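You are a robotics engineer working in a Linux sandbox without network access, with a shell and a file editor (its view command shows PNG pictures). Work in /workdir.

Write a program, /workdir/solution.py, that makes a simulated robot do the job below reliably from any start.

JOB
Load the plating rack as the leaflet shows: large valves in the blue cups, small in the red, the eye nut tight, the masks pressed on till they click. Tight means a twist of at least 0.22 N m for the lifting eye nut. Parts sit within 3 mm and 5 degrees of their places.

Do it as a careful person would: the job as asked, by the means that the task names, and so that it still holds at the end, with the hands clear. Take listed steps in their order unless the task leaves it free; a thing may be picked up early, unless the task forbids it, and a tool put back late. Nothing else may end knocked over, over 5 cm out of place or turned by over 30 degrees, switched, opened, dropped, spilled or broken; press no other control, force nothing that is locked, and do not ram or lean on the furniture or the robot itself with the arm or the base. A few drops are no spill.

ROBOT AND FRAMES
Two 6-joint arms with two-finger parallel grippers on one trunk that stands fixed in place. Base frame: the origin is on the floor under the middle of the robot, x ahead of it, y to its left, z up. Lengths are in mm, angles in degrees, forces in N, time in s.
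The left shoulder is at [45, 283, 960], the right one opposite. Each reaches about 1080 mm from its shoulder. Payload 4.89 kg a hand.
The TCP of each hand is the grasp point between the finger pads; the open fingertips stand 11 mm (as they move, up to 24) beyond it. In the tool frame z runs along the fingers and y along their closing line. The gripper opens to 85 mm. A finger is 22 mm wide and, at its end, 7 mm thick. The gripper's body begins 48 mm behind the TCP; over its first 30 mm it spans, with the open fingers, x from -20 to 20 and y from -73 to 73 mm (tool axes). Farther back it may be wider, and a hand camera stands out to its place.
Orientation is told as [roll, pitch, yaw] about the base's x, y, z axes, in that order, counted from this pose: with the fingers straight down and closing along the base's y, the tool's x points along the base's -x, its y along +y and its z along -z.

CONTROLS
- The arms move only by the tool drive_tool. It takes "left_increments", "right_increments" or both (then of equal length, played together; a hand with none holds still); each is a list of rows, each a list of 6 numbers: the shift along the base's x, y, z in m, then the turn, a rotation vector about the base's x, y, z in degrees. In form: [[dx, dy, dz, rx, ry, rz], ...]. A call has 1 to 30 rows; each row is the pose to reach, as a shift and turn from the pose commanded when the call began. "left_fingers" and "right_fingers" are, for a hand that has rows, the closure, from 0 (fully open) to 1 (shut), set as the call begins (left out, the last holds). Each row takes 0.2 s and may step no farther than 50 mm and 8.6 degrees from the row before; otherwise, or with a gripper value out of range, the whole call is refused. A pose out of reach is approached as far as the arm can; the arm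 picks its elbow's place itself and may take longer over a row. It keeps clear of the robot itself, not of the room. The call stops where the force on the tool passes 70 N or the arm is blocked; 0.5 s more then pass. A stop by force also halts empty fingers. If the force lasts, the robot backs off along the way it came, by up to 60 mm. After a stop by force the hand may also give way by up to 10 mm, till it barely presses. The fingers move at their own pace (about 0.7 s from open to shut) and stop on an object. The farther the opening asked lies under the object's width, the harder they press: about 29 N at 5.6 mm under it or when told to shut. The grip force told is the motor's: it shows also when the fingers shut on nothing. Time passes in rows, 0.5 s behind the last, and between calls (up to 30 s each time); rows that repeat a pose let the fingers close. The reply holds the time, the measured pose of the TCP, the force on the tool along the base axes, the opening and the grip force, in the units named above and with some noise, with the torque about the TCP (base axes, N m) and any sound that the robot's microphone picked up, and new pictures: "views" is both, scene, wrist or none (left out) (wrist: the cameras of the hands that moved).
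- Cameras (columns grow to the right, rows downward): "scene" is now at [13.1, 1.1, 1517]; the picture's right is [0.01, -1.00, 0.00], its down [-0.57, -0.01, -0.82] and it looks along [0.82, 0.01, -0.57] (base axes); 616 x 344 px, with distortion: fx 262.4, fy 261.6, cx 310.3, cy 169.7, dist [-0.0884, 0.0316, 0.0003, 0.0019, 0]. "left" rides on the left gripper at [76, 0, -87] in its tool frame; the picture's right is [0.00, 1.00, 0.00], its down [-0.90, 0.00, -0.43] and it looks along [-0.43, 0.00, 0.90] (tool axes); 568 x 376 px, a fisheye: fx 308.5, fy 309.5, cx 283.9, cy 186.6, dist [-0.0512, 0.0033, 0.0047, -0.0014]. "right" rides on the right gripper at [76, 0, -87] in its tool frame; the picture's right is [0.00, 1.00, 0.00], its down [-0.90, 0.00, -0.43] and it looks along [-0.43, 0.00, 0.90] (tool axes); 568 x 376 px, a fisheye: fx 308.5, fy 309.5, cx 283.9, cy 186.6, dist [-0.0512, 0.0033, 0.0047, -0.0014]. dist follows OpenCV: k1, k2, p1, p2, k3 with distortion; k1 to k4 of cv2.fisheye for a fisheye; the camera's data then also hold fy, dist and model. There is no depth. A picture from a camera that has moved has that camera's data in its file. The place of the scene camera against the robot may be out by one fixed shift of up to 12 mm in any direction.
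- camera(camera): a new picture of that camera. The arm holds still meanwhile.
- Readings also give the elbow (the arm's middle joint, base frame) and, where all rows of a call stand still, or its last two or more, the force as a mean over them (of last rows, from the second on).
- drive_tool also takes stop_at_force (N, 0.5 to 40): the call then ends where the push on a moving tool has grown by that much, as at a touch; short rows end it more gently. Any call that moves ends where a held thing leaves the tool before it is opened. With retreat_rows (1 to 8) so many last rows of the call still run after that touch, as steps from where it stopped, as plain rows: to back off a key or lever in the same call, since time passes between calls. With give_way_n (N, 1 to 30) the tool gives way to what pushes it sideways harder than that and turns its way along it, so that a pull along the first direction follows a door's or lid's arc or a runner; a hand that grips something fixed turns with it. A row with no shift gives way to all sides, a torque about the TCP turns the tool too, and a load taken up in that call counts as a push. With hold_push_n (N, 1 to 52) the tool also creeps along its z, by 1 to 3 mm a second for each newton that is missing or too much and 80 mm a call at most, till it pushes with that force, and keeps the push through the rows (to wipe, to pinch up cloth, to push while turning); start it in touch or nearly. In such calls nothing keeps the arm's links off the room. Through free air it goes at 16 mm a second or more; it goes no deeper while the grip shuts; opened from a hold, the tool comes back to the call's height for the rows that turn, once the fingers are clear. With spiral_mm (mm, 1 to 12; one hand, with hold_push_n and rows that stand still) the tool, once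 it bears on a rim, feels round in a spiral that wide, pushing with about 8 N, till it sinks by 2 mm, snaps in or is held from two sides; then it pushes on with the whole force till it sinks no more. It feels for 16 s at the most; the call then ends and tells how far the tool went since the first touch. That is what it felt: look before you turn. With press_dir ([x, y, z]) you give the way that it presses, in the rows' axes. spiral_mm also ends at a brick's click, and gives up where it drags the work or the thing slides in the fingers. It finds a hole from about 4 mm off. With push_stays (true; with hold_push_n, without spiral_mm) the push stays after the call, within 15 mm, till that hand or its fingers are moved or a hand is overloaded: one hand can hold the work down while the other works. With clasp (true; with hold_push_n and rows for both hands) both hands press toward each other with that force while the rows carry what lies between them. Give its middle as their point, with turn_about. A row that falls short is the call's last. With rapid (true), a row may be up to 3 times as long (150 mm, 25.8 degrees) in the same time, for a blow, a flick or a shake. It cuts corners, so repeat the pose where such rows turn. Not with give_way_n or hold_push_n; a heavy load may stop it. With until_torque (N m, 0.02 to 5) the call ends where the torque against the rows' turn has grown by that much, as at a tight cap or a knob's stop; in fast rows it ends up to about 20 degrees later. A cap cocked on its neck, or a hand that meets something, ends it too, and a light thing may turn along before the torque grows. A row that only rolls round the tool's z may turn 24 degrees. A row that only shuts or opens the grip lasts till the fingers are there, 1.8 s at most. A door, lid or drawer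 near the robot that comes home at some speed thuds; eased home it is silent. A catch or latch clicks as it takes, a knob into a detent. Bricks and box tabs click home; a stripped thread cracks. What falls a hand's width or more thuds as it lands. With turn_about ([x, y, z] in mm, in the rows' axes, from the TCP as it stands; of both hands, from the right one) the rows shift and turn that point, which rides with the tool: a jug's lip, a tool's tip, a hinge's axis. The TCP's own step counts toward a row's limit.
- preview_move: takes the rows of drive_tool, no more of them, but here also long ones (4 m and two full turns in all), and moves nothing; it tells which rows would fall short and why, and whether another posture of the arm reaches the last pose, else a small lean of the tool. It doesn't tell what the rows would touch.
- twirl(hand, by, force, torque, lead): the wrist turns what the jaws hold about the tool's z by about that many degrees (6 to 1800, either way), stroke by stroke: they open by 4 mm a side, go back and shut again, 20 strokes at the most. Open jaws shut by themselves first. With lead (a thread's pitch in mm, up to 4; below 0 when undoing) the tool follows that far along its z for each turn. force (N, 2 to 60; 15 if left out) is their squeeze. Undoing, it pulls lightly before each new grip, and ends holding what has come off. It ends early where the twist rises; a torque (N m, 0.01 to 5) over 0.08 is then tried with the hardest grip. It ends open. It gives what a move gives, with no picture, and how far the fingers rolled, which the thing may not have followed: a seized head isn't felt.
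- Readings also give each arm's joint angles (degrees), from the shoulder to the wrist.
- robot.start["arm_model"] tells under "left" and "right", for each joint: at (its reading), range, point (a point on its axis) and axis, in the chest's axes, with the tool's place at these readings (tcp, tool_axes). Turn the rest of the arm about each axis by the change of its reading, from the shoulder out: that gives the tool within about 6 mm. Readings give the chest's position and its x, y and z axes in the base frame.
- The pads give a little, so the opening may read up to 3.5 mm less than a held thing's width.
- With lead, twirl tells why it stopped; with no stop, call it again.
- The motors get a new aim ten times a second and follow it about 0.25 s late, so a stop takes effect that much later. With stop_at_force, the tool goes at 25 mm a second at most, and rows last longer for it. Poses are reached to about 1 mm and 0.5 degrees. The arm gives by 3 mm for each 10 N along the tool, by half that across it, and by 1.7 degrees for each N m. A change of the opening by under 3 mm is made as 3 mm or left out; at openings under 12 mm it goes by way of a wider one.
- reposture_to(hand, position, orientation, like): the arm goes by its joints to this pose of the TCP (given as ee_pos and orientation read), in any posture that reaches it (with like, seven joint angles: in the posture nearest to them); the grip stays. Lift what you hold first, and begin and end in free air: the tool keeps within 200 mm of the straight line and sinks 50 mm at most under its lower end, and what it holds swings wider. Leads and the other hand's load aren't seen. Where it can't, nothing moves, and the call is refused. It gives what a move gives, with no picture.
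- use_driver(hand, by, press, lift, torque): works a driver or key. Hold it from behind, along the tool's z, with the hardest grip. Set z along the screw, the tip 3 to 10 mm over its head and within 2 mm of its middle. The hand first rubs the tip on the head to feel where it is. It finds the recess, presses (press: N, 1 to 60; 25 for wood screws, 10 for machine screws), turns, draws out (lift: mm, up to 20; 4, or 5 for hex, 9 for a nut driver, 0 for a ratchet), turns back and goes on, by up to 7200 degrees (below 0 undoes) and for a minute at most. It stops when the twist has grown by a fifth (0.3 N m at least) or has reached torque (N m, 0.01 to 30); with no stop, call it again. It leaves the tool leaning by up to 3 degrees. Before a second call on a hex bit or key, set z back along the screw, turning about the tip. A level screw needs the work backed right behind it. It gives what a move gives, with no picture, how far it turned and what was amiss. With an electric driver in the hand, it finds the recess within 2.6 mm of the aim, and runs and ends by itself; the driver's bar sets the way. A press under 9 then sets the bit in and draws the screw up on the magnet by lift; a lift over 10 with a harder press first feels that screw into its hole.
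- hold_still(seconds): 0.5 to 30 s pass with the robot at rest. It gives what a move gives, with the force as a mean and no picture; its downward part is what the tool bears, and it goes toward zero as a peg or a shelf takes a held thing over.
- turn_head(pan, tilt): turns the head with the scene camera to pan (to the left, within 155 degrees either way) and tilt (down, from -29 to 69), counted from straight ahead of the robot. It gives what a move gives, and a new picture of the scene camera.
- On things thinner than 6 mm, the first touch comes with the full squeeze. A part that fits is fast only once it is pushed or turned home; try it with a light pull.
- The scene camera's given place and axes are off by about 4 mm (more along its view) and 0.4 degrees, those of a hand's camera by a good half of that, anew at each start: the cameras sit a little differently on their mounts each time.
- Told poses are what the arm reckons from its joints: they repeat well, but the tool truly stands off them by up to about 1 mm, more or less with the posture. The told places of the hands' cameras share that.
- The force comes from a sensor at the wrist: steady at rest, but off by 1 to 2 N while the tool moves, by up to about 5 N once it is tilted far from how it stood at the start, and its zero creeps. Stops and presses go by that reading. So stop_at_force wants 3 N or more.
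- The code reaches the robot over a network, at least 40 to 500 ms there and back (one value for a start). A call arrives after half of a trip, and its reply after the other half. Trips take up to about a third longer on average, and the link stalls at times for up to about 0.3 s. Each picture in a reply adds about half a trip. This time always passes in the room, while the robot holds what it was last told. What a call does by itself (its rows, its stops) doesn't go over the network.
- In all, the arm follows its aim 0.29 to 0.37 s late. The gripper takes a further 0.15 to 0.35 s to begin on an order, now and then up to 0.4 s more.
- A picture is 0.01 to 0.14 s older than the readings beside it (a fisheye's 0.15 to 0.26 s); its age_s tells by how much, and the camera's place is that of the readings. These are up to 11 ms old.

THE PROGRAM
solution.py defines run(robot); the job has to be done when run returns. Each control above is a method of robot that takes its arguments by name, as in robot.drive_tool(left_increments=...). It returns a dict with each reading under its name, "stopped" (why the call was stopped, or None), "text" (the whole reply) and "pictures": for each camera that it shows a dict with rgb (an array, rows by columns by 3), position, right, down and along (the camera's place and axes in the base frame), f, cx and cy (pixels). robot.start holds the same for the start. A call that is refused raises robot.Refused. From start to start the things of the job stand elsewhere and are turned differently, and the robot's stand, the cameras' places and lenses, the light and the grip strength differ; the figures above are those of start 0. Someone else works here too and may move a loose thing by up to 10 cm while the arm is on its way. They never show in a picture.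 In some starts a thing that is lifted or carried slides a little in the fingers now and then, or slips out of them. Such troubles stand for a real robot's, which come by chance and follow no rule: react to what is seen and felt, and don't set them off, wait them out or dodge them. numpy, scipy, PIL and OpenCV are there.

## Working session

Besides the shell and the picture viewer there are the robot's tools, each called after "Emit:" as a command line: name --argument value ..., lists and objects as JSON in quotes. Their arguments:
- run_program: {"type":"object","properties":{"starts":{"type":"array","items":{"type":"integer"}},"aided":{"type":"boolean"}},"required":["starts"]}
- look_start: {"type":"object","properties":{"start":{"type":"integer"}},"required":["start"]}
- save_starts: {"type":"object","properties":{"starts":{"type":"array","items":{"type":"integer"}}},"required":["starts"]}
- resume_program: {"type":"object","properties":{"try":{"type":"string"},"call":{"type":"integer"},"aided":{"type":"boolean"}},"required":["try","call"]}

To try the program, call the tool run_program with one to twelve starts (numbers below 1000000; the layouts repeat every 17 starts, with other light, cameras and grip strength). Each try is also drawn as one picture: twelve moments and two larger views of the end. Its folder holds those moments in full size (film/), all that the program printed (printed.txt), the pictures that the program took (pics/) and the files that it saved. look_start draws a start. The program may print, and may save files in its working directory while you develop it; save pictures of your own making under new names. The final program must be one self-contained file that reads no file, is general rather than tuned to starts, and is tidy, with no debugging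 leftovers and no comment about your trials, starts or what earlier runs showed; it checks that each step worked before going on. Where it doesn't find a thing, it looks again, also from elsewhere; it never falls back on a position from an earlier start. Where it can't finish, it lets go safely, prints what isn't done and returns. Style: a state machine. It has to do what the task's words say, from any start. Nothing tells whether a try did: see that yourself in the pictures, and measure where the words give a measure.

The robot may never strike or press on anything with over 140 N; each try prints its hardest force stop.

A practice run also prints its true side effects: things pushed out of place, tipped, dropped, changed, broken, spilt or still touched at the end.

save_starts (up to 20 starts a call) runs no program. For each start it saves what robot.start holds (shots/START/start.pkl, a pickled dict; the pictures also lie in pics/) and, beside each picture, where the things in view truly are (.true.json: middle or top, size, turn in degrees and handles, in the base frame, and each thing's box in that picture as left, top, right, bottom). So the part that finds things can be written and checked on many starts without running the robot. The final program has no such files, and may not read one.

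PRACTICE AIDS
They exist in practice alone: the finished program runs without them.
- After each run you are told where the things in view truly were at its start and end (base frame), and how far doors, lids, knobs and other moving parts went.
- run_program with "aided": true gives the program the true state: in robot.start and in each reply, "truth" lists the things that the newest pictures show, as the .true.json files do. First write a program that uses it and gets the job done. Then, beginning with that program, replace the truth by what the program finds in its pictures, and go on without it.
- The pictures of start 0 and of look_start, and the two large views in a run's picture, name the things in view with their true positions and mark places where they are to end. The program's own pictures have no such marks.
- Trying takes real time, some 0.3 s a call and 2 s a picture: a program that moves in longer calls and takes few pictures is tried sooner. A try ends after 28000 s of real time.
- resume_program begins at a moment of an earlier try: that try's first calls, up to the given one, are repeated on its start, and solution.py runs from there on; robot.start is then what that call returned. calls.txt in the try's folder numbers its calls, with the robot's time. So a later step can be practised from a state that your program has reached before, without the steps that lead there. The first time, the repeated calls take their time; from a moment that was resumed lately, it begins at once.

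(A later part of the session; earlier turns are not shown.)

Emit:
run_program --starts '[223,224,225,226,227,228,229,230,231,232,233,234]'

```text
start 223: the program ran to its end; ended at 1111 s after 585 calls; force stops 0; side effects: none; picture: runs/031_start223/film.png
truly, at the start (base frame, mm): plating rack foot middle [921.0, 12.0, 798.0], turned -84.0 degrees; unplated intake valve middle [839.0, 360.0, 796.0], turned -111.0 degrees; unplated exhaust valve middle [800.0, 260.0, 796.0], turned -111.0 degrees; unplated intake valve middle [876.0, 288.0, 796.0], turned -111.0 degrees; unplated exhaust valve middle [820.0, 310.0, 796.0], turned -111.0 degrees; unplated intake valve middle [781.0, 209.0, 796.0], turned -111.0 degrees; unplated exhaust valve middle [895.0, 338.0, 796.0], turned -111.0 degrees; unplated intake valve middle [856.0, 238.0, 796.0], turned -111.0 degrees; unplated exhaust valve middle [836.0, 187.0, 796.0], turned -111.0 degrees; spacer sleeve middle [833.0, -343.0, 769.0], turned -65.0 degrees; stem spider middle [999.0, -185.0, 757.0], turned -81.0 degrees; tip mask middle [835.0, -155.0, 759.0], turned -90.0 degrees; tip mask middle [826.0, -189.0, 759.0], turned -92.0 degrees; tip mask middle [825.0, -234.0, 759.0], turned -88.0 degrees; tip mask middle [835.0, -275.0, 759.0], turned -90.0 degrees; tip mask middle [873.0, -145.0, 759.0], turned -77.0 degrees
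truly, at the end (base frame, mm): plating rack foot middle [690.0, 0.0, 798.0], turned -84.0 degrees; unplated intake valve middle [718.0, -53.0, 804.0], turned -127.0 degrees; unplated exhaust valve middle [747.0, -17.0, 804.0], turned -120.0 degrees; unplated intake valve middle [637.0, -28.0, 804.0], turned -122.0 degrees; unplated exhaust valve middle [633.0, 18.0, 804.0], turned -123.0 degrees; unplated intake valve middle [743.0, 28.0, 804.0], turned -115.0 degrees; unplated exhaust valve middle [673.0, -57.0, 804.0], turned -126.0 degrees; unplated intake valve middle [662.0, 53.0, 804.0], turned -119.0 degrees; unplated exhaust valve middle [708.0, 58.0, 804.0], turned -116.0 degrees; spacer sleeve middle [690.0, 0.0, 781.0], turned -51.0 degrees; stem spider middle [690.0, 0.0, 827.0], turned -85.0 degrees; tip mask middle [743.0, 28.0, 851.0], turned -93.0 degrees; tip mask middle [662.0, 53.0, 851.0], turned -170.0 degrees; tip mask middle [708.0, 58.0, 851.0], turned -29.0 degrees; tip mask middle [633.0, 18.0, 851.0], turned -118.0 degrees; tip mask middle [747.0, -17.0, 851.0], turned -113.0 degrees
The eye nut is tightened to 0.42 N m.
A mask has clicked home.
A mask has clicked home.
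A mask has clicked home.
A mask has clicked home.
A mask has clicked home.
A mask has clicked home.
A mask has clicked home.
A mask has clicked home.
The rack is loaded.

start 224: the program ran to its end; ended at 1044 s after 586 calls; force stops 0; side effects: none; picture: runs/031_start224/film.png
truly, at the start (base frame, mm): plating rack foot middle [900.0, 0.0, 798.0], turned -84.0 degrees; unplated intake valve middle [882.0, 364.0, 796.0], turned -120.0 degrees; unplated exhaust valve middle [828.0, 271.0, 796.0], turned -120.0 degrees; unplated intake valve middle [907.0, 288.0, 796.0], turned -120.0 degrees; unplated exhaust valve middle [855.0, 318.0, 796.0], turned -120.0 degrees; unplated intake valve middle [801.0, 224.0, 796.0], turned -120.0 degrees; unplated exhaust valve middle [934.0, 334.0, 796.0], turned -120.0 degrees; unplated intake valve middle [880.0, 241.0, 796.0], turned -120.0 degrees; unplated exhaust valve middle [853.0, 194.0, 796.0], turned -120.0 degrees; spacer sleeve middle [847.0, -341.0, 769.0], turned -103.0 degrees; stem spider middle [980.0, -190.0, 757.0], turned -92.0 degrees; tip mask middle [826.0, -155.0, 759.0], turned -86.0 degrees; tip mask middle [842.0, -185.0, 759.0], turned -91.0 degrees; tip mask middle [841.0, -214.0, 759.0], turned -88.0 degrees; tip mask middle [844.0, -273.0, 759.0], turned -96.0 degrees; tip mask middle [881.0, -143.0, 759.0], turned -86.0 degrees
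truly, at the end (base frame, mm): plating rack foot middle [688.0, 1.0, 798.0], turned -84.0 degrees; unplated intake valve middle [717.0, -51.0, 804.0], turned -136.0 degrees; unplated exhaust valve middle [704.0, 59.0, 804.0], turned -129.0 degrees; unplated intake valve middle [741.0, 30.0, 804.0], turned -130.0 degrees; unplated exhaust valve middle [672.0, -56.0, 804.0], turned -132.0 degrees; unplated intake valve middle [635.0, -28.0, 804.0], turned -125.0 degrees; unplated exhaust valve middle [746.0, -15.0, 804.0], turned -134.0 degrees; unplated intake valve middle [659.0, 53.0, 804.0], turned -127.0 degrees; unplated exhaust valve middle [631.0, 18.0, 804.0], turned -124.0 degrees; spacer sleeve middle [688.0, 1.0, 781.0], turned -89.0 degrees; stem spider middle [688.0, 1.0, 827.0], turned -83.0 degrees; tip mask middle [704.0, 59.0, 851.0], turned -27.0 degrees; tip mask middle [741.0, 30.0, 851.0], turned -4.0 degrees; tip mask middle [659.0, 53.0, 851.0], turned 177.0 degrees; tip mask middle [672.0, -56.0, 851.0], turned -33.0 degrees; tip mask middle [717.0, -51.0, 851.0], turned -165.0 degrees
The eye nut is tightened to 0.38 N m.
A mask has clicked home.
A mask has clicked home.
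A mask has clicked home.
A mask has clicked home.
A mask has clicked home.
A mask has clicked home.
A mask has clicked home.
A mask has clicked home.
The rack is loaded.

start 225: the program ran to its end; ended at 1043 s after 585 calls; force stops 0; side effects: none; picture: runs/031_start225/film.png
truly, at the start (base frame, mm): plating rack foot middle [918.0, 0.0, 798.0], turned -88.0 degrees; unplated intake valve middle [856.0, 366.0, 796.0], turned -87.0 degrees; unplated exhaust valve middle [862.0, 259.0, 796.0], turned -87.0 degrees; unplated intake valve middle [919.0, 316.0, 796.0], turned -87.0 degrees; unplated exhaust valve middle [859.0, 312.0, 796.0], turned -87.0 degrees; unplated intake valve middle [865.0, 205.0, 796.0], turned -87.0 degrees; unplated exhaust valve middle [916.0, 370.0, 796.0], turned -87.0 degrees; unplated intake valve middle [922.0, 262.0, 796.0], turned -87.0 degrees; unplated exhaust valve middle [925.0, 208.0, 796.0], turned -87.0 degrees; spacer sleeve middle [876.0, -333.0, 769.0], turned -78.0 degrees; stem spider middle [993.0, -192.0, 757.0], turned -85.0 degrees; tip mask middle [842.0, -143.0, 759.0], turned -92.0 degrees; tip mask middle [839.0, -183.0, 759.0], turned -82.0 degrees; tip mask middle [828.0, -221.0, 759.0], turned -94.0 degrees; tip mask middle [828.0, -281.0, 759.0], turned -81.0 degrees; tip mask middle [875.0, -155.0, 759.0], turned -90.0 degrees
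truly, at the end (base frame, mm): plating rack foot middle [769.0, 20.0, 798.0], turned -88.0 degrees; unplated intake valve middle [793.0, -34.0, 804.0], turned -103.0 degrees; unplated exhaust valve middle [713.0, 42.0, 804.0], turned -96.0 degrees; unplated intake valve middle [823.0, 45.0, 804.0], turned -100.0 degrees; unplated exhaust valve middle [790.0, 77.0, 804.0], turned -100.0 degrees; unplated intake valve middle [714.0, -4.0, 804.0], turned -92.0 degrees; unplated exhaust valve middle [824.0, -1.0, 804.0], turned -103.0 degrees; unplated intake valve middle [744.0, 75.0, 804.0], turned -97.0 degrees; unplated exhaust valve middle [747.0, -36.0, 804.0], turned -93.0 degrees; spacer sleeve middle [769.0, 20.0, 781.0], turned -64.0 degrees; stem spider middle [769.0, 20.0, 827.0], turned -89.0 degrees; tip mask middle [713.0, 42.0, 851.0], turned -133.0 degrees; tip mask middle [790.0, 77.0, 851.0], turned -31.0 degrees; tip mask middle [823.0, 45.0, 851.0], turned -84.0 degrees; tip mask middle [744.0, 75.0, 851.0], turned -161.0 degrees; tip mask middle [793.0, -34.0, 851.0], turned -174.0 degrees
The eye nut is tightened to 0.49 N m.
A mask has clicked home.
A mask has clicked home.
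A mask has clicked home.
A mask has clicked home.
A mask has clicked home.
A mask has clicked home.
A mask has clicked home.
A mask has clicked home.
The rack is loaded.

start 226: the program ran to its end; ended at 1049 s after 585 calls; force stops 0; side effects: none; picture: runs/031_start226/film.png
truly, at the start (base frame, mm): plating rack foot middle [924.0, -1.0, 798.0], turned -85.0 degrees; unplated intake valve middle [794.0, 322.0, 796.0], turned -90.0 degrees; unplated exhaust valve middle [794.0, 214.0, 796.0], turned -90.0 degrees; unplated intake valve middle [854.0, 268.0, 796.0], turned -90.0 degrees; unplated exhaust valve middle [794.0, 268.0, 796.0], turned -90.0 degrees; unplated intake valve middle [794.0, 160.0, 796.0], turned -90.0 degrees; unplated exhaust valve middle [854.0, 322.0, 796.0], turned -90.0 degrees; unplated intake valve middle [854.0, 214.0, 796.0], turned -90.0 degrees; unplated exhaust valve middle [854.0, 160.0, 796.0], turned -90.0 degrees; spacer sleeve middle [1028.0, -304.0, 769.0], turned -102.0 degrees; stem spider middle [991.0, -185.0, 757.0], turned -80.0 degrees; tip mask middle [828.0, -144.0, 759.0], turned -93.0 degrees; tip mask middle [847.0, -179.0, 759.0], turned -92.0 degrees; tip mask middle [832.0, -246.0, 759.0], turned -95.0 degrees; tip mask middle [834.0, -275.0, 759.0], turned -84.0 degrees; tip mask middle [884.0, -146.0, 759.0], turned -96.0 degrees
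truly, at the end (base frame, mm): plating rack foot middle [690.0, 1.0, 798.0], turned -85.0 degrees; unplated intake valve middle [717.0, -52.0, 804.0], turned -101.0 degrees; unplated exhaust valve middle [708.0, 58.0, 804.0], turned -94.0 degrees; unplated intake valve middle [637.0, -26.0, 804.0], turned -99.0 degrees; unplated exhaust valve middle [633.0, 19.0, 804.0], turned -98.0 degrees; unplated intake valve middle [744.0, 28.0, 804.0], turned -90.0 degrees; unplated exhaust valve middle [747.0, -17.0, 804.0], turned -102.0 degrees; unplated intake valve middle [662.0, 55.0, 804.0], turned -95.0 degrees; unplated exhaust valve middle [671.0, -56.0, 804.0], turned -92.0 degrees; spacer sleeve middle [690.0, 1.0, 781.0], turned -101.0 degrees; stem spider middle [690.0, 1.0, 827.0], turned -85.0 degrees; tip mask middle [671.0, -56.0, 851.0], turned -43.0 degrees; tip mask middle [633.0, 19.0, 851.0], turned -113.0 degrees; tip mask middle [662.0, 55.0, 851.0], turned -171.0 degrees; tip mask middle [744.0, 28.0, 851.0], turned -8.0 degrees; tip mask middle [747.0, -17.0, 851.0], turned -124.0 degrees
The eye nut is tightened to 0.47 N m.
A mask has clicked home.
A mask has clicked home.
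A mask has clicked home.
A mask has clicked home.
A mask has clicked home.
A mask has clicked home.
A mask has clicked home.
A mask has clicked home.
The rack is loaded.

start 227: the program ran to its end; ended at 1159 s after 639 calls; force stops 0; side effects: none; picture: runs/031_start227/film.png
truly, at the start (base frame, mm): plating rack foot middle [913.0, -1.0, 798.0], turned -92.0 degrees; unplated intake valve middle [816.0, 347.0, 796.0], turned -73.0 degrees; unplated exhaust valve middle [847.0, 243.0, 796.0], turned -73.0 degrees; unplated intake valve middle [889.0, 312.0, 796.0], turned -73.0 degrees; unplated exhaust valve middle [831.0, 295.0, 796.0], turned -73.0 degrees; unplated intake valve middle [862.0, 191.0, 796.0], turned -73.0 degrees; unplated exhaust valve middle [873.0, 364.0, 796.0], turned -73.0 degrees; unplated intake valve middle [904.0, 260.0, 796.0], turned -73.0 degrees; unplated exhaust valve middle [920.0, 209.0, 796.0], turned -73.0 degrees; spacer sleeve middle [983.0, -337.0, 769.0], turned -100.0 degrees; stem spider middle [965.0, -197.0, 757.0], turned -89.0 degrees; tip mask middle [835.0, -144.0, 759.0], turned -88.0 degrees; tip mask middle [835.0, -195.0, 759.0], turned -90.0 degrees; tip mask middle [829.0, -227.0, 759.0], turned -89.0 degrees; tip mask middle [835.0, -275.0, 759.0], turned -90.0 degrees; tip mask middle [872.0, -145.0, 759.0], turned -90.0 degrees
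truly, at the end (base frame, mm): plating rack foot middle [689.0, 0.0, 798.0], turned -93.0 degrees; unplated intake valve middle [709.0, -57.0, 804.0], turned -89.0 degrees; unplated exhaust valve middle [715.0, 54.0, 804.0], turned -81.0 degrees; unplated intake valve middle [746.0, 20.0, 804.0], turned -86.0 degrees; unplated exhaust valve middle [663.0, -54.0, 804.0], turned 178.0 degrees; unplated intake valve middle [668.0, 57.0, 804.0], turned -77.0 degrees; unplated exhaust valve middle [743.0, -26.0, 804.0], turned -91.0 degrees; unplated intake valve middle [632.0, -20.0, 804.0], turned -83.0 degrees; unplated exhaust valve middle [635.0, 25.0, 804.0], turned -79.0 degrees; spacer sleeve middle [688.0, 0.0, 781.0], turned -85.0 degrees; stem spider middle [689.0, 0.0, 827.0], turned -93.0 degrees; tip mask middle [663.0, -54.0, 851.0], turned -43.0 degrees; tip mask middle [715.0, 54.0, 851.0], turned -71.0 degrees; tip mask middle [709.0, -57.0, 851.0], turned -173.0 degrees; tip mask middle [746.0, 20.0, 851.0], turned -79.0 degrees; tip mask middle [635.0, 25.0, 851.0], turned -134.0 degrees
PLACE: the part has slipped out of the fingers
The eye nut is tightened to 0.34 N m.
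A mask has clicked home.
A mask has clicked home.
A mask has clicked home.
A mask has clicked home.
A mask has clicked home.
A mask has clicked home.
A mask has clicked home.
A mask has clicked home.
The rack is loaded.

start 228: the program ran to its end; ended at 1390 s after 660 calls; force stops 0; side effects: none; picture: runs/031_start228/film.png
truly, at the start (base frame, mm): plating rack foot middle [897.0, 3.0, 798.0], turned -97.0 degrees; unplated intake valve middle [813.0, 347.0, 796.0], turned -91.0 degrees; unplated exhaust valve middle [811.0, 239.0, 796.0], turned -91.0 degrees; unplated intake valve middle [872.0, 292.0, 796.0], turned -91.0 degrees; unplated exhaust valve middle [812.0, 293.0, 796.0], turned -91.0 degrees; unplated intake valve middle [810.0, 185.0, 796.0], turned -91.0 degrees; unplated exhaust valve middle [873.0, 346.0, 796.0], turned -91.0 degrees; unplated intake valve middle [871.0, 238.0, 796.0], turned -91.0 degrees; unplated exhaust valve middle [870.0, 184.0, 796.0], turned -91.0 degrees; spacer sleeve middle [913.0, -323.0, 769.0], turned -93.0 degrees; stem spider middle [987.0, -190.0, 757.0], turned -83.0 degrees; tip mask middle [835.0, -155.0, 759.0], turned -90.0 degrees; tip mask middle [845.0, -196.0, 759.0], turned -95.0 degrees; tip mask middle [831.0, -246.0, 759.0], turned -93.0 degrees; tip mask middle [831.0, -283.0, 759.0], turned -83.0 degrees; tip mask middle [884.0, -145.0, 759.0], turned -93.0 degrees
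truly, at the end (base frame, mm): plating rack foot middle [691.0, 0.0, 798.0], turned -97.0 degrees; unplated intake valve middle [706.0, -58.0, 804.0], turned -106.0 degrees; unplated exhaust valve middle [638.0, 30.0, 804.0], turned -98.0 degrees; unplated intake valve middle [675.0, 58.0, 804.0], turned -101.0 degrees; unplated exhaust valve middle [661.0, -52.0, 804.0], turned -100.0 degrees; unplated intake valve middle [748.0, 16.0, 804.0], turned -158.0 degrees; unplated exhaust valve middle [743.0, -29.0, 804.0], turned -105.0 degrees; unplated intake valve middle [633.0, -16.0, 804.0], turned -98.0 degrees; unplated exhaust valve middle [721.0, 53.0, 804.0], turned -96.0 degrees; spacer sleeve middle [691.0, 0.0, 781.0], turned -81.0 degrees; stem spider middle [691.0, 0.0, 827.0], turned -98.0 degrees; tip mask middle [748.0, 16.0, 851.0], turned -98.0 degrees; tip mask middle [638.0, 30.0, 851.0], turned -141.0 degrees; tip mask middle [675.0, 58.0, 851.0], turned -172.0 degrees; tip mask middle [721.0, 53.0, 851.0], turned -49.0 degrees; tip mask middle [743.0, -29.0, 851.0], turned -141.0 degrees
PLACE: the large valve does not go into its seat
The eye nut is tightened to 0.40 N m.
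A mask has clicked home.
A mask has clicked home.
A mask has clicked home.
A mask has clicked home.
A mask has clicked home.
A mask has clicked home.
A mask has clicked home.
A mask has clicked home.
The rack is loaded.

start 229: the program ran to its end; ended at 1239 s after 658 calls; force stops 0; side effects: none; picture: runs/031_start229/film.png
truly, at the start (base frame, mm): plating rack foot middle [898.0, 2.0, 798.0], turned -89.0 degrees; unplated intake valve middle [877.0, 363.0, 796.0], turned -109.0 degrees; unplated exhaust valve middle [841.0, 261.0, 796.0], turned -109.0 degrees; unplated intake valve middle [916.0, 292.0, 796.0], turned -109.0 degrees; unplated exhaust valve middle [859.0, 312.0, 796.0], turned -109.0 degrees; unplated intake valve middle [823.0, 210.0, 796.0], turned -109.0 degrees; unplated exhaust valve middle [933.0, 343.0, 796.0], turned -109.0 degrees; unplated intake valve middle [898.0, 241.0, 796.0], turned -109.0 degrees; unplated exhaust valve middle [880.0, 190.0, 796.0], turned -109.0 degrees; spacer sleeve middle [821.0, -342.0, 769.0], turned -89.0 degrees; stem spider middle [990.0, -172.0, 757.0], turned -88.0 degrees; tip mask middle [835.0, -155.0, 759.0], turned -90.0 degrees; tip mask middle [835.0, -195.0, 759.0], turned -90.0 degrees; tip mask middle [846.0, -244.0, 759.0], turned -87.0 degrees; tip mask middle [835.0, -287.0, 759.0], turned -91.0 degrees; tip mask middle [869.0, -145.0, 759.0], turned -88.0 degrees
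truly, at the end (base frame, mm): plating rack foot middle [691.0, 0.0, 798.0], turned -87.0 degrees; unplated intake valve middle [716.0, -54.0, 804.0], turned -125.0 degrees; unplated exhaust valve middle [670.0, -56.0, 804.0], turned -121.0 degrees; unplated intake valve middle [636.0, -25.0, 804.0], turned -121.0 degrees; unplated exhaust valve middle [635.0, 20.0, 804.0], turned -122.0 degrees; unplated intake valve middle [745.0, 26.0, 804.0], turned -114.0 degrees; unplated exhaust valve middle [747.0, -20.0, 804.0], turned -124.0 degrees; unplated intake valve middle [665.0, 54.0, 804.0], turned -119.0 degrees; unplated exhaust valve middle [711.0, 57.0, 804.0], turned 171.0 degrees; spacer sleeve middle [691.0, -1.0, 781.0], turned -75.0 degrees; stem spider middle [691.0, 0.0, 827.0], turned -88.0 degrees; tip mask middle [711.0, 57.0, 851.0], turned -38.0 degrees; tip mask middle [745.0, 26.0, 851.0], turned -80.0 degrees; tip mask middle [636.0, -25.0, 851.0], turned -73.0 degrees; tip mask middle [635.0, 20.0, 851.0], turned -120.0 degrees; tip mask middle [670.0, -56.0, 851.0], turned -37.0 degrees
FETCH_FOOT: the fingers missed the foot
PLACE: the part has slipped out of the fingers
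The eye nut is tightened to 0.43 N m.
A mask has clicked home.
A mask has clicked home.
A mask has clicked home.
A mask has clicked home.
A mask has clicked home.
A mask has clicked home.
A mask has clicked home.
A mask has clicked home.
The rack is loaded.

start 230: the program ran to its end; ended at 1461 s after 774 calls; force stops 0; side effects: none; picture: runs/031_start230/film.png
truly, at the start (base frame, mm): plating rack foot middle [873.0, 9.0, 798.0], turned -94.0 degrees; unplated intake valve middle [835.0, 339.0, 796.0], turned -81.0 degrees; unplated exhaust valve middle [851.0, 233.0, 796.0], turned -81.0 degrees; unplated intake valve middle [902.0, 295.0, 796.0], turned -81.0 degrees; unplated exhaust valve middle [843.0, 286.0, 796.0], turned -81.0 degrees; unplated intake valve middle [859.0, 179.0, 796.0], turned -81.0 degrees; unplated exhaust valve middle [894.0, 348.0, 796.0], turned -81.0 degrees; unplated intake valve middle [911.0, 242.0, 796.0], turned -81.0 degrees; unplated exhaust valve middle [919.0, 188.0, 796.0], turned -81.0 degrees; spacer sleeve middle [871.0, -340.0, 769.0], turned -70.0 degrees; stem spider middle [982.0, -193.0, 757.0], turned -83.0 degrees; tip mask middle [834.0, -155.0, 759.0], turned -94.0 degrees; tip mask middle [839.0, -206.0, 759.0], turned -88.0 degrees; tip mask middle [841.0, -242.0, 759.0], turned -85.0 degrees; tip mask middle [835.0, -275.0, 759.0], turned -90.0 degrees; tip mask middle [864.0, -155.0, 759.0], turned -98.0 degrees
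truly, at the end (base frame, mm): plating rack foot middle [692.0, 1.0, 798.0], turned -95.0 degrees; unplated intake valve middle [710.0, -56.0, 804.0], turned -95.0 degrees; unplated exhaust valve middle [719.0, 54.0, 804.0], turned -89.0 degrees; unplated intake valve middle [674.0, 59.0, 804.0], turned -92.0 degrees; unplated exhaust valve middle [664.0, -52.0, 804.0], turned -92.0 degrees; unplated intake valve middle [749.0, 19.0, 804.0], turned -85.0 degrees; unplated exhaust valve middle [745.0, -26.0, 804.0], turned -96.0 degrees; unplated intake valve middle [635.0, -17.0, 804.0], turned -90.0 degrees; unplated exhaust valve middle [639.0, 28.0, 804.0], turned -87.0 degrees; spacer sleeve middle [692.0, 1.0, 781.0], turned -56.0 degrees; stem spider middle [692.0, 1.0, 827.0], turned 130.0 degrees; tip mask middle [749.0, 19.0, 851.0], turned -100.0 degrees; tip mask middle [674.0, 59.0, 851.0], turned 169.0 degrees; tip mask middle [639.0, 28.0, 851.0], turned -126.0 degrees; tip mask middle [719.0, 54.0, 851.0], turned -68.0 degrees; tip mask middle [745.0, -26.0, 851.0], turned -95.0 degrees
PLACE: the part has slipped out of the fingers
PLACE: the part has slipped out of the fingers
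The eye nut is tightened to 0.50 N m.
A mask has clicked home.
A mask has clicked home.
A mask has clicked home.
A mask has clicked home.
A mask has clicked home.
A mask has clicked home.
A mask has clicked home.
A mask has clicked home.
The rack is loaded.

start 231: the program ran to its end; ended at 1070 s after 598 calls; force stops 0; side effects: none; picture: runs/031_start231/film.png
truly, at the start (base frame, mm): plating rack foot middle [875.0, 8.0, 798.0], turned -85.0 degrees; unplated intake valve middle [864.0, 320.0, 796.0], turned -85.0 degrees; unplated exhaust valve middle [874.0, 213.0, 796.0], turned -85.0 degrees; unplated intake valve middle [929.0, 272.0, 796.0], turned -85.0 degrees; unplated exhaust valve middle [869.0, 266.0, 796.0], turned -85.0 degrees; unplated intake valve middle [879.0, 159.0, 796.0], turned -85.0 degrees; unplated exhaust valve middle [924.0, 326.0, 796.0], turned -85.0 degrees; unplated intake valve middle [934.0, 218.0, 796.0], turned -85.0 degrees; unplated exhaust valve middle [939.0, 165.0, 796.0], turned -85.0 degrees; spacer sleeve middle [1024.0, -284.0, 769.0], turned -106.0 degrees; stem spider middle [1004.0, -177.0, 757.0], turned -88.0 degrees; tip mask middle [833.0, -142.0, 759.0], turned -90.0 degrees; tip mask middle [833.0, -185.0, 759.0], turned -94.0 degrees; tip mask middle [834.0, -214.0, 759.0], turned -91.0 degrees; tip mask middle [835.0, -275.0, 759.0], turned -90.0 degrees; tip mask middle [871.0, -146.0, 759.0], turned -85.0 degrees
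truly, at the end (base frame, mm): plating rack foot middle [687.0, -1.0, 798.0], turned -85.0 degrees; unplated intake valve middle [714.0, -54.0, 804.0], turned -98.0 degrees; unplated exhaust valve middle [705.0, 56.0, 804.0], turned -90.0 degrees; unplated intake valve middle [660.0, 52.0, 804.0], turned -95.0 degrees; unplated exhaust valve middle [669.0, -58.0, 804.0], turned -94.0 degrees; unplated intake valve middle [740.0, 26.0, 804.0], turned -87.0 degrees; unplated exhaust valve middle [745.0, -19.0, 804.0], turned -98.0 degrees; unplated intake valve middle [634.0, -29.0, 804.0], turned -92.0 degrees; unplated exhaust valve middle [630.0, 17.0, 804.0], turned -90.0 degrees; spacer sleeve middle [687.0, -1.0, 781.0], turned -107.0 degrees; stem spider middle [687.0, -1.0, 827.0], turned -85.0 degrees; tip mask middle [714.0, -54.0, 851.0], turned -172.0 degrees; tip mask middle [740.0, 26.0, 851.0], turned -131.0 degrees; tip mask middle [630.0, 17.0, 851.0], turned -101.0 degrees; tip mask middle [669.0, -58.0, 851.0], turned -28.0 degrees; tip mask middle [660.0, 52.0, 851.0], turned -164.0 degrees
The eye nut is tightened to 0.34 N m.
A mask has clicked home.
A mask has clicked home.
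A mask has clicked home.
A mask has clicked home.
A mask has clicked home.
A mask has clicked home.
A mask has clicked home.
A mask has clicked home.
The rack is loaded.

start 232: the program ran to its end; ended at 1021 s after 579 calls; force stops 0; side effects: none; picture: runs/031_start232/film.png
truly, at the start (base frame, mm): plating rack foot middle [940.0, 3.0, 798.0], turned -96.0 degrees; unplated intake valve middle [814.0, 335.0, 796.0], turned -80.0 degrees; unplated exhaust valve middle [833.0, 229.0, 796.0], turned -80.0 degrees; unplated intake valve middle [883.0, 293.0, 796.0], turned -80.0 degrees; unplated exhaust valve middle [824.0, 282.0, 796.0], turned -80.0 degrees; unplated intake valve middle [843.0, 176.0, 796.0], turned -80.0 degrees; unplated exhaust valve middle [873.0, 346.0, 796.0], turned -80.0 degrees; unplated intake valve middle [892.0, 240.0, 796.0], turned -80.0 degrees; unplated exhaust valve middle [902.0, 186.0, 796.0], turned -80.0 degrees; spacer sleeve middle [957.0, -286.0, 769.0], turned -64.0 degrees; stem spider middle [1007.0, -184.0, 757.0], turned -84.0 degrees; tip mask middle [835.0, -155.0, 759.0], turned -90.0 degrees; tip mask middle [844.0, -191.0, 759.0], turned -76.0 degrees; tip mask middle [845.0, -233.0, 759.0], turned -95.0 degrees; tip mask middle [835.0, -275.0, 759.0], turned -90.0 degrees; tip mask middle [875.0, -155.0, 759.0], turned -90.0 degrees
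truly, at the end (base frame, mm): plating rack foot middle [687.0, -1.0, 798.0], turned -96.0 degrees; unplated intake valve middle [704.0, -59.0, 804.0], turned -93.0 degrees; unplated exhaust valve middle [659.0, -54.0, 804.0], turned -86.0 degrees; unplated intake valve middle [670.0, 56.0, 804.0], turned -92.0 degrees; unplated exhaust valve middle [716.0, 52.0, 804.0], turned -91.0 degrees; unplated intake valve middle [744.0, 16.0, 804.0], turned -83.0 degrees; unplated exhaust valve middle [739.0, -30.0, 804.0], turned -95.0 degrees; unplated intake valve middle [630.0, -18.0, 804.0], turned -89.0 degrees; unplated exhaust valve middle [635.0, 27.0, 804.0], turned -85.0 degrees; spacer sleeve middle [687.0, -2.0, 781.0], turned -53.0 degrees; stem spider middle [687.0, -1.0, 827.0], turned -96.0 degrees; tip mask middle [716.0, 52.0, 851.0], turned -17.0 degrees; tip mask middle [739.0, -30.0, 851.0], turned -122.0 degrees; tip mask middle [670.0, 56.0, 851.0], turned 178.0 degrees; tip mask middle [744.0, 16.0, 851.0], turned -84.0 degrees; tip mask middle [659.0, -54.0, 851.0], turned -48.0 degrees
The eye nut is tightened to 0.44 N m.
A mask has clicked home.
A mask has clicked home.
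A mask has clicked home.
A mask has clicked home.
A mask has clicked home.
A mask has clicked home.
A mask has clicked home.
A mask has clicked home.
The rack is loaded.

start 233: the program ran to its end; ended at 1117 s after 629 calls; force stops 0; side effects: none; picture: runs/031_start233/film.png
truly, at the start (base frame, mm): plating rack foot middle [918.0, 0.0, 798.0], turned -92.0 degrees; unplated intake valve middle [879.0, 348.0, 796.0], turned -113.0 degrees; unplated exhaust valve middle [837.0, 249.0, 796.0], turned -113.0 degrees; unplated intake valve middle [914.0, 275.0, 796.0], turned -113.0 degrees; unplated exhaust valve middle [858.0, 299.0, 796.0], turned -113.0 degrees; unplated intake valve middle [817.0, 199.0, 796.0], turned -113.0 degrees; unplated exhaust valve middle [935.0, 325.0, 796.0], turned -113.0 degrees; unplated intake valve middle [893.0, 226.0, 796.0], turned -113.0 degrees; unplated exhaust valve middle [872.0, 176.0, 796.0], turned -113.0 degrees; spacer sleeve middle [874.0, -345.0, 769.0], turned -96.0 degrees; stem spider middle [1033.0, -197.0, 757.0], turned -86.0 degrees; tip mask middle [835.0, -155.0, 759.0], turned -90.0 degrees; tip mask middle [825.0, -193.0, 759.0], turned -94.0 degrees; tip mask middle [828.0, -241.0, 759.0], turned -102.0 degrees; tip mask middle [835.0, -275.0, 759.0], turned -90.0 degrees; tip mask middle [875.0, -155.0, 759.0], turned -90.0 degrees
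truly, at the end (base frame, mm): plating rack foot middle [690.0, 1.0, 798.0], turned -93.0 degrees; unplated intake valve middle [710.0, -56.0, 804.0], turned -128.0 degrees; unplated exhaust valve middle [665.0, -53.0, 804.0], turned -120.0 degrees; unplated intake valve middle [634.0, -19.0, 804.0], turned -123.0 degrees; unplated exhaust valve middle [637.0, 27.0, 804.0], turned -124.0 degrees; unplated intake valve middle [747.0, 21.0, 804.0], turned -117.0 degrees; unplated exhaust valve middle [744.0, -25.0, 804.0], turned -126.0 degrees; unplated intake valve middle [670.0, 58.0, 804.0], turned -120.0 degrees; unplated exhaust valve middle [716.0, 55.0, 804.0], turned -117.0 degrees; spacer sleeve middle [691.0, 1.0, 781.0], turned -82.0 degrees; stem spider middle [690.0, 1.0, 827.0], turned -93.0 degrees; tip mask middle [716.0, 55.0, 851.0], turned -42.0 degrees; tip mask middle [637.0, 27.0, 851.0], turned -131.0 degrees; tip mask middle [747.0, 21.0, 851.0], turned -55.0 degrees; tip mask middle [634.0, -19.0, 851.0], turned -80.0 degrees; tip mask middle [710.0, -56.0, 851.0], turned -178.0 degrees
CALIBRATE: the looks at the foot do not agree
The eye nut is tightened to 0.38 N m.
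A mask has clicked home.
A mask has clicked home.
A mask has clicked home.
A mask has clicked home.
A mask has clicked home.
A mask has clicked home.
A mask has clicked home.
A mask has clicked home.
The rack is loaded.

start 234: the program ran to its end; ended at 1351 s after 666 calls; force stops 0; side effects: none; picture: runs/031_start234/film.png
truly, at the start (base frame, mm): plating rack foot middle [937.0, 4.0, 798.0], turned -81.0 degrees; unplated intake valve middle [842.0, 346.0, 796.0], turned -106.0 degrees; unplated exhaust valve middle [812.0, 242.0, 796.0], turned -106.0 degrees; unplated intake valve middle [885.0, 277.0, 796.0], turned -106.0 degrees; unplated exhaust valve middle [827.0, 294.0, 796.0], turned -106.0 degrees; unplated intake valve middle [796.0, 191.0, 796.0], turned -106.0 degrees; unplated exhaust valve middle [900.0, 329.0, 796.0], turned -106.0 degrees; unplated intake valve middle [869.0, 225.0, 796.0], turned -106.0 degrees; unplated exhaust valve middle [854.0, 174.0, 796.0], turned -106.0 degrees; spacer sleeve middle [923.0, -337.0, 769.0], turned -87.0 degrees; stem spider middle [988.0, -177.0, 757.0], turned -87.0 degrees; tip mask middle [843.0, -147.0, 759.0], turned -91.0 degrees; tip mask middle [843.0, -198.0, 759.0], turned -74.0 degrees; tip mask middle [835.0, -235.0, 759.0], turned -90.0 degrees; tip mask middle [835.0, -275.0, 759.0], turned -90.0 degrees; tip mask middle [875.0, -155.0, 759.0], turned -90.0 degrees
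truly, at the end (base frame, mm): plating rack foot middle [691.0, 1.0, 798.0], turned -81.0 degrees; unplated intake valve middle [722.0, -49.0, 804.0], turned -121.0 degrees; unplated exhaust valve middle [677.0, -57.0, 804.0], turned -113.0 degrees; unplated intake valve middle [640.0, -30.0, 804.0], turned -117.0 degrees; unplated exhaust valve middle [633.0, 15.0, 804.0], turned -118.0 degrees; unplated intake valve middle [659.0, 52.0, 804.0], turned -109.0 degrees; unplated exhaust valve middle [749.0, -12.0, 804.0], turned -121.0 degrees; unplated intake valve middle [742.0, 32.0, 804.0], turned -112.0 degrees; unplated exhaust valve middle [705.0, 60.0, 804.0], turned -110.0 degrees; spacer sleeve middle [691.0, 1.0, 781.0], turned -73.0 degrees; stem spider middle [691.0, 1.0, 827.0], turned -171.0 degrees; tip mask middle [742.0, 32.0, 851.0], turned -78.0 degrees; tip mask middle [640.0, -30.0, 851.0], turned -71.0 degrees; tip mask middle [705.0, 60.0, 851.0], turned -26.0 degrees; tip mask middle [633.0, 15.0, 851.0], turned -115.0 degrees; tip mask middle [659.0, 52.0, 851.0], turned -166.0 degrees
PLACE: the spider has shifted in the fingers
The eye nut is tightened to 0.45 N m.
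A mask has clicked home.
A mask has clicked home.
A mask has clicked home.
A mask has clicked home.
A mask has clicked home.
A mask has clicked home.
A mask has clicked home.
A mask has clicked home.
The rack is loaded.
```

```bash
cd /workdir; ls runs/031_start223 runs/031_start223/pics | head -20; ls runs/031_start223/pics | tail -6; tail -8 runs/031_start223/calls.txt | cut -c1-260; for s in 223 224 225 226 227 228 229 230 231 232 233 234; do echo $s $(grep -o -i "crack\|thud\|snap\|click" runs/031_start$s/calls.txt | sort | uniq -c | tr '\n' ' '); done; ls runs/031_start223/film; cat dev/m.py
```

```text
runs/031_start223:
calls.txt
film
film.png
pics
printed.txt
solution.py

runs/031_start223/pics:
000_left.json
000_left.png
000_right.json
000_right.png
000_scene.json
000_scene.png
004_right.json
004_right.png
007_right.json
007_right.png
010_right.json
625_right.json
625_right.png
627_right.json
627_right.png
639_right.json
639_right.png
578 1098.2 s drive_tool
579 1100.2 s drive_tool
580 1102.3 s drive_tool
581 1103.9 s drive_tool
582 1105.8 s drive_tool
583 1106.0 s camera
584 1107.6 s drive_tool
585 1110.8 s drive_tool
223
224
225
226
227
228
229
230
231
232
233
234
00_0s.png
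01_40s.png
02_82s.png
03_127s.png
04_184s.png
05_260s.png
06_362s.png
07_499s.png
08_692s.png
09_815s.png
10_957s.png
11_1111s.png
import sys,cv2,numpy as np
run=sys.argv[1]; ims=[]
import glob
for n in sys.argv[2].split(','):
    f=glob.glob(f'/workdir/runs/{run}/pics/{int(n):03d}_*.png')[0]
    im=cv2.imread(f)[::-1,::-1].copy(); cv2.putText(im,f.split('/')[-1],(3,14),0,0.5,(0,255,255),1); ims.append(im)
while len(ims)%3: ims.append(ims[0]*0)
cv2.imwrite('/workdir/pics/a.png',np.vstack([np.hstack(ims[i:i+3]) for i in range(0,len(ims),3)]))
```

```bash
cd /workdir && cat > dev/ends.py <<'E'
import sys,glob,cv2,numpy as np
run=sys.argv[1]; starts=sys.argv[2:]
ims=[]
for s in starts:
    f=sorted(glob.glob(f'/workdir/runs/{run}_start{s}/pics/*_right.png'))
    f=sorted(f,key=lambda p:int(p.split('/')[-1].split('_')[0]))[-1]
    im=cv2.imread(f)[::-1,::-1].copy(); cv2.putText(im,f'{s} '+f.split('/')[-1],(3,14),0,0.5,(0,255,255),1); ims.append(im)
while len(ims)%3: ims.append(ims[0]*0)
cv2.imwrite('/workdir/pics/a.png',np.vstack([np.hstack(ims[i:i+3]) for i in range(0,len(ims),3)]))
E
python dev/ends.py 031 223 224 225 226 227 228 && cp pics/a.png pics/e1.png && python dev/ends.py 031 229 230 231 232 233 234 && cp pics/a.png pics/e2.png
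```

```text
(no output)
```

View /workdir/pics/e1.png

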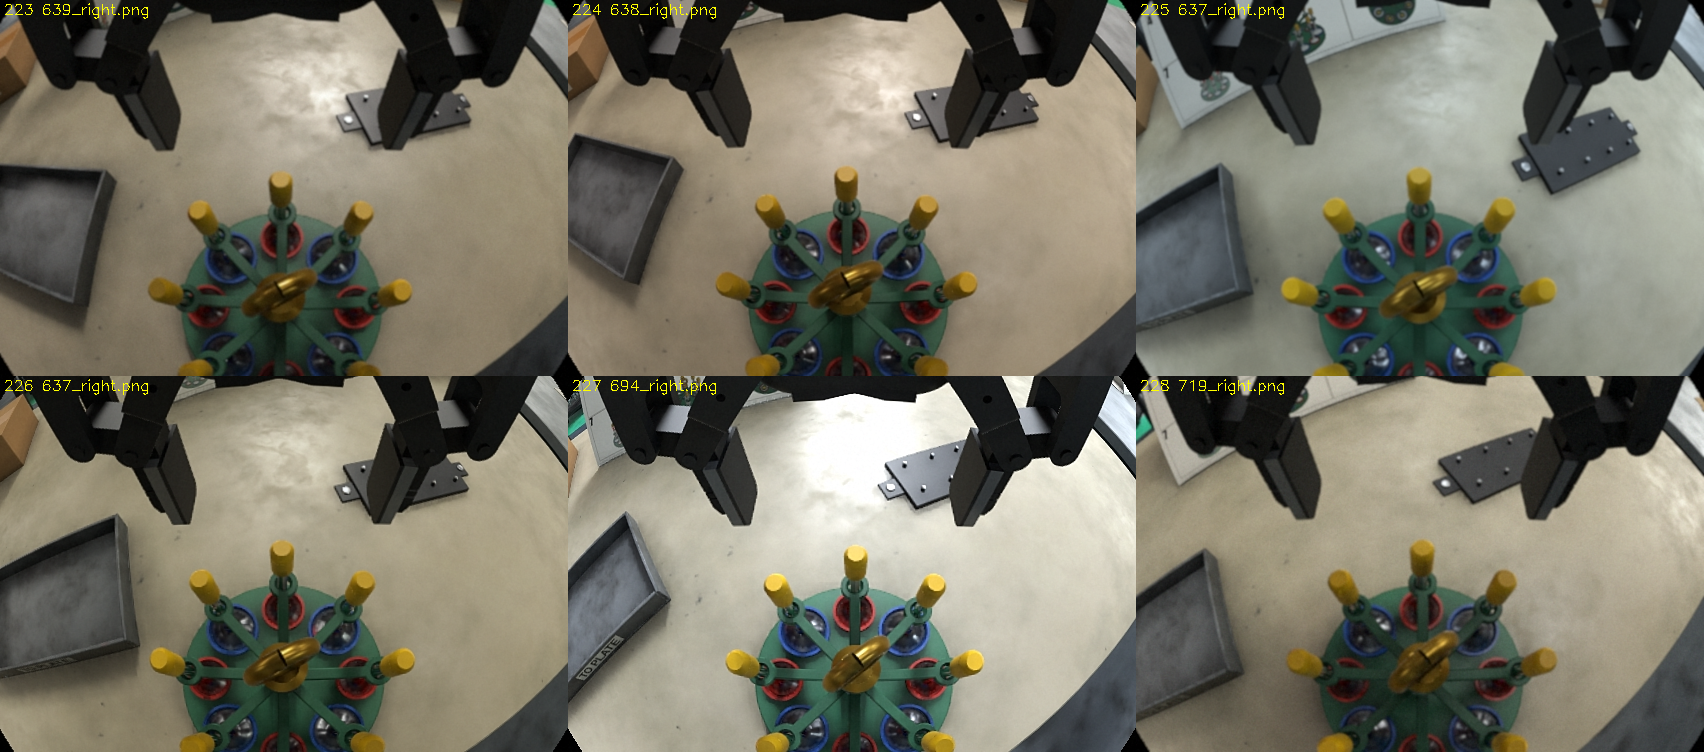

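View /workdir/pics/e2.png

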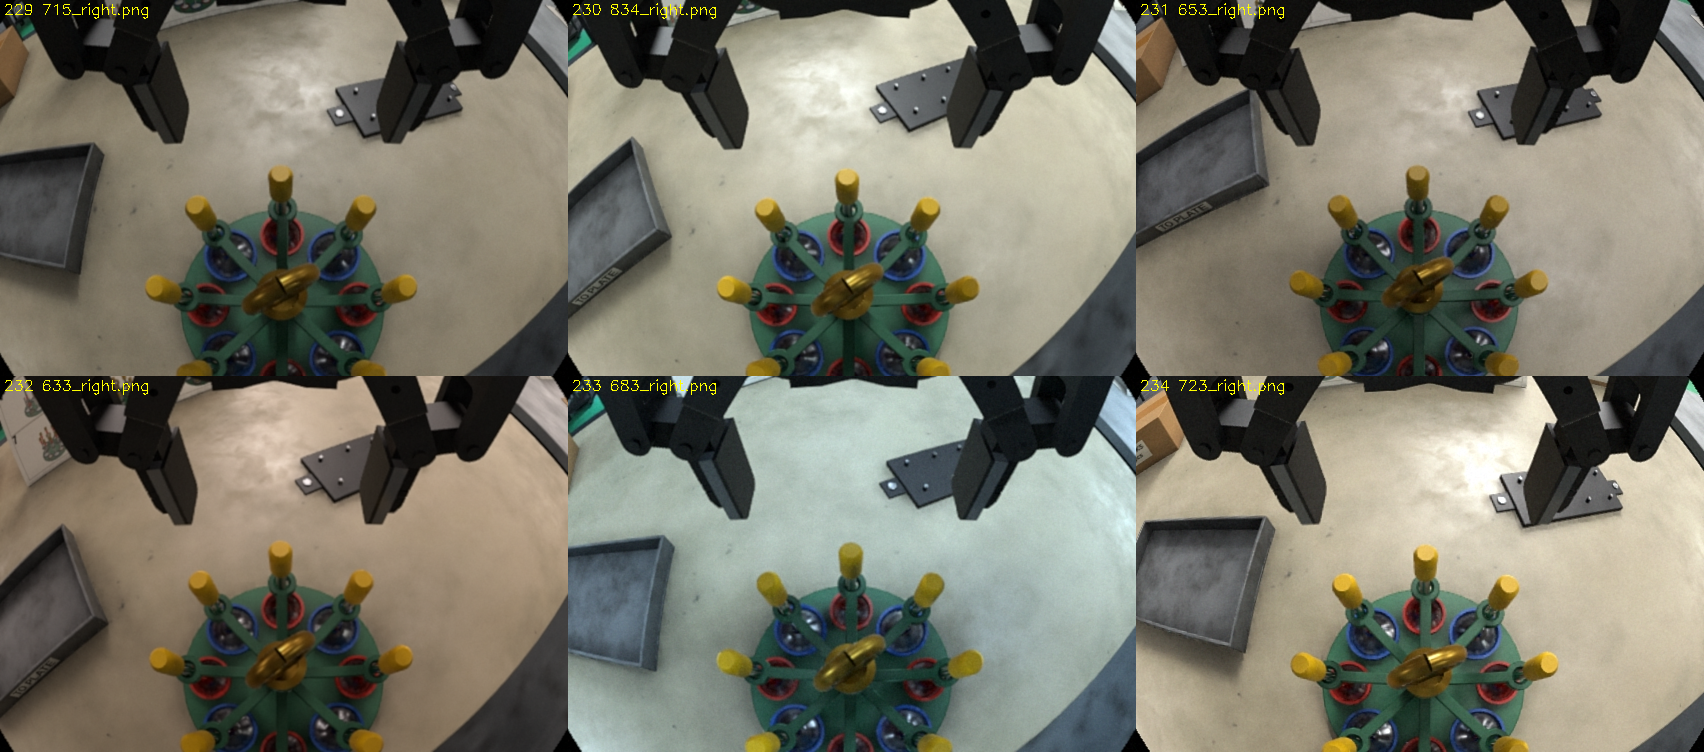

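```bash
cd /workdir && python - <<'E'
import glob,cv2,numpy as np
ims=[]
for s in range(223,235):
    f=sorted(glob.glob(f'runs/031_start{s}/film/11_*.png'))[0]
    im=cv2.imread(f); h,w=im.shape[:2]
    c=im[int(h*.40):int(h*.70),int(w*.42):int(w*.59)]
    c=cv2.resize(c,(400,400),interpolation=cv2.INTER_CUBIC); cv2.putText(c,str(s),(3,18),0,0.6,(0,255,255),2); ims.append(c)
print(im.shape)
cv2.imwrite('pics/e3.png',np.vstack([np.hstack(ims[i:i+4]) for i in range(0,12,4)]))
E
for s in 227 228 229 230 233 234; do echo $s $(ls runs/031_start$s/pics/*.png | xargs -n1 basename | sed 's/_right.png/r/;s/_left.png/l/' | head -150 | tr '\n' ' '); done | cut -c1-900
```

```text
(400, 640, 3)
227 000l 000r 000_scene.png 003r 007r 009r 028l 031l 033l 036l 047r 050r 052r 055r 063r 065r 069r 071r 080r 082r 091r 096l 098l 101l 104l 112l 114l 121l 126l 128l 136l 138l 145l 149l 151l 160l 162l 168l 173l 175l 183l 185l 192l 196l 198l 206l 208l 215l 219l 221l 229l 231l 238l 242l 244l 253l 256l 260l 268l 272l 276l 280l 285l 289l 292l 294l 296l 299l 301l 303l 305l 309r 313r 318r 323l 325l 333l 335l 341l 346l 348l 355l 357l 364l 369r 371r 378r 381r 387r 391r 393r 401r 403r 481r 483r 490r 492r 505r 509r 511r 518r 520r 533r 537r 539r 546r 548r 560r 564r 566r 573r 575r 586r 591r 593r 600r 602r 614r 618r 620r 628r 630r 641r 645r 647r 654r 656r 668r 672r 674r 681r 683r 694r
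228 000l 000r 000_scene.png 003r 007r 010r 030l 032l 035l 037l 049r 051r 054r 057r 065r 067r 072r 074r 083r 085r 094r 099l 101l 104l 107l 115l 118l 156l 160l 164l 171l 173l 175l 178l 180l 182l 184l 187l 190l 197l 200l 206l 211l 213l 220l 223l 229l 234l 236l 243l 246l 252l 256l 258l 266l 268l 275l 279l 281l 289l 291l 297l 301l 303l 311l 313l 319l 324l 326l 333l 335l 342l 346l 348l 355l 358l 364l 369r 371r 379r 381r 389r 393r 396r 412r 414r 422r 424r 502r 504r 511r 513r 528r 532r 534r 541r 543r 555r 560r 562r 569r 571r 583r 587r 589r 597r 599r 610r 614r 616r 624r 626r 637r 641r 643r 650r 652r 665r 669r 671r 678r 680r 691r 695r 697r 705r 707r 719r
229 000l 000r 000_scene.png 003r 007r 009r 020r 024r 026r 045l 048l 050l 053l 064r 067r 069r 072r 080r 082r 086r 088r 097r 099r 107r 112l 114l 118l 120l 128l 130l 137l 142l 144l 152l 154l 161l 165l 167l 175l 178l 184l 189l 191l 199l 201l 207l 212l 214l 223l 226l 230l 238l 242l 246l 250l 254l 256l 258l 261l 263l 265l 267l 271r 276r 280r 286l 290l 294l 299l 301l 308l 310l 317l 321l 323l 330l 333l 339l 343l 345l 353l 355l 361l 365l 367l 375l 377l 383l 388r 390r 398r 400r 408r 413r 415r 422r 424r 504r 506r 514r 516r 527r 531r 533r 540r 542r 554r 558r 560r 567r 569r 581r 585r 587r 594r 596r 608r 612r 615r 622r 624r 635r 639r 641r 648r 651r 662r 666r 668r 675r 677r 688r 693r 695r 702r 704r 715r
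230 000l 000r 000_scene.png 003r 007r 009r 028l 031l 034l 036l 047r 050r 052r 055r 064r 066r 070r 072r 081r 083r 092r 097l 099l 102l 105l 113l 115l 122l 127l 129l 137l 139l 146l 151l 153l 161l 163l 170l 174l 176l 184l 187l 193l 198l 200l 207l 210l 216l 220l 222l 230l 232l 239l 243l 245l 253l 255l 262l 266l 268l 276l 278l 284l 290r 292r 303r 307r 311r 315r 319r 323r 328r 332r 336r 340r 344r 347r 350r 352r 354r 357r 359r 361r 364r 368r 372r 377r 379r 396r 398r 405r 407r 414r 418r 420r 437r 439r 449r 451r 453r 456r 458r 461r 463r 470r 472r 552r 554r 561r 563r 576r 580r 582r 589r 591r 602r 606r 609r 616r 618r 630r 634r 636r 644r 646r 657r 661r 663r 670r 672r 684r 688r 690r 697r 699r 710r 714r 716r 724r 726r 737r 741r 743r 746r 748r 751l 753l 756r 758r 762l
233 000l 000r 000_scene.png 003r 007r 009r 027l 030l 032l 035l 040r 044r 046r 064l 067l 069l 072l 082r 085r 087r 089r 097r 100r 103r 105r 114r 116r 124r 129l 131l 134l 136l 144l 147l 153l 158l 160l 168l 170l 176l 181l 183l 191l 193l 199l 204l 206l 214l 216l 222l 227l 229l 236l 238l 245l 249l 251l 259l 261l 267l 272l 274l 281l 284l 290l 294l 296l 304l 306l 312l 318r 320r 337r 339r 347r 349r 355r 359r 361r 378r 380r 388r 390r 469r 471r 479r 481r 493r 497r 499r 507r 509r 521r 525r 527r 534r 536r 548r 552r 554r 561r 563r 576r 580r 582r 589r 591r 603r 607r 609r 616r 618r 629r 633r 635r 643r 645r 656r 660r 662r 669r 671r 683r
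234 000l 000r 000_scene.png 003r 007r 010r 029l 031l 034l 036l 048r 050r 053r 055r 063r 065r 069r 071r 080r 083r 091r 096l 098l 102l 104l 112l 115l 121l 126l 128l 136l 139l 145l 150l 152l 160l 162l 169l 173l 175l 183l 186l 192l 197l 199l 206l 209l 215l 220l 222l 230l 232l 238l 243l 245l 252l 254l 261l 265l 267l 275l 277l 284l 289r 291r 299r 312r 315r 319r 323r 328r 332r 336r 340r 344r 348r 353r 356r 358r 360r 363r 365r 367r 369r 372r 376r 380r 385r 387r 394r 396r 403r 407r 409r 416r 418r 496r 498r 502r 504r 512r 514r 526r 530r 532r 539r 542r 553r 557r 559r 563r 565r 572r 575r 586r 590r 592r 599r 601r 613r 617r 619r 626r 628r 640r 645r 647r 654r 656r 668r 672r 674r 682r 684r 695r 699r 701r 708r 710r 723r
```

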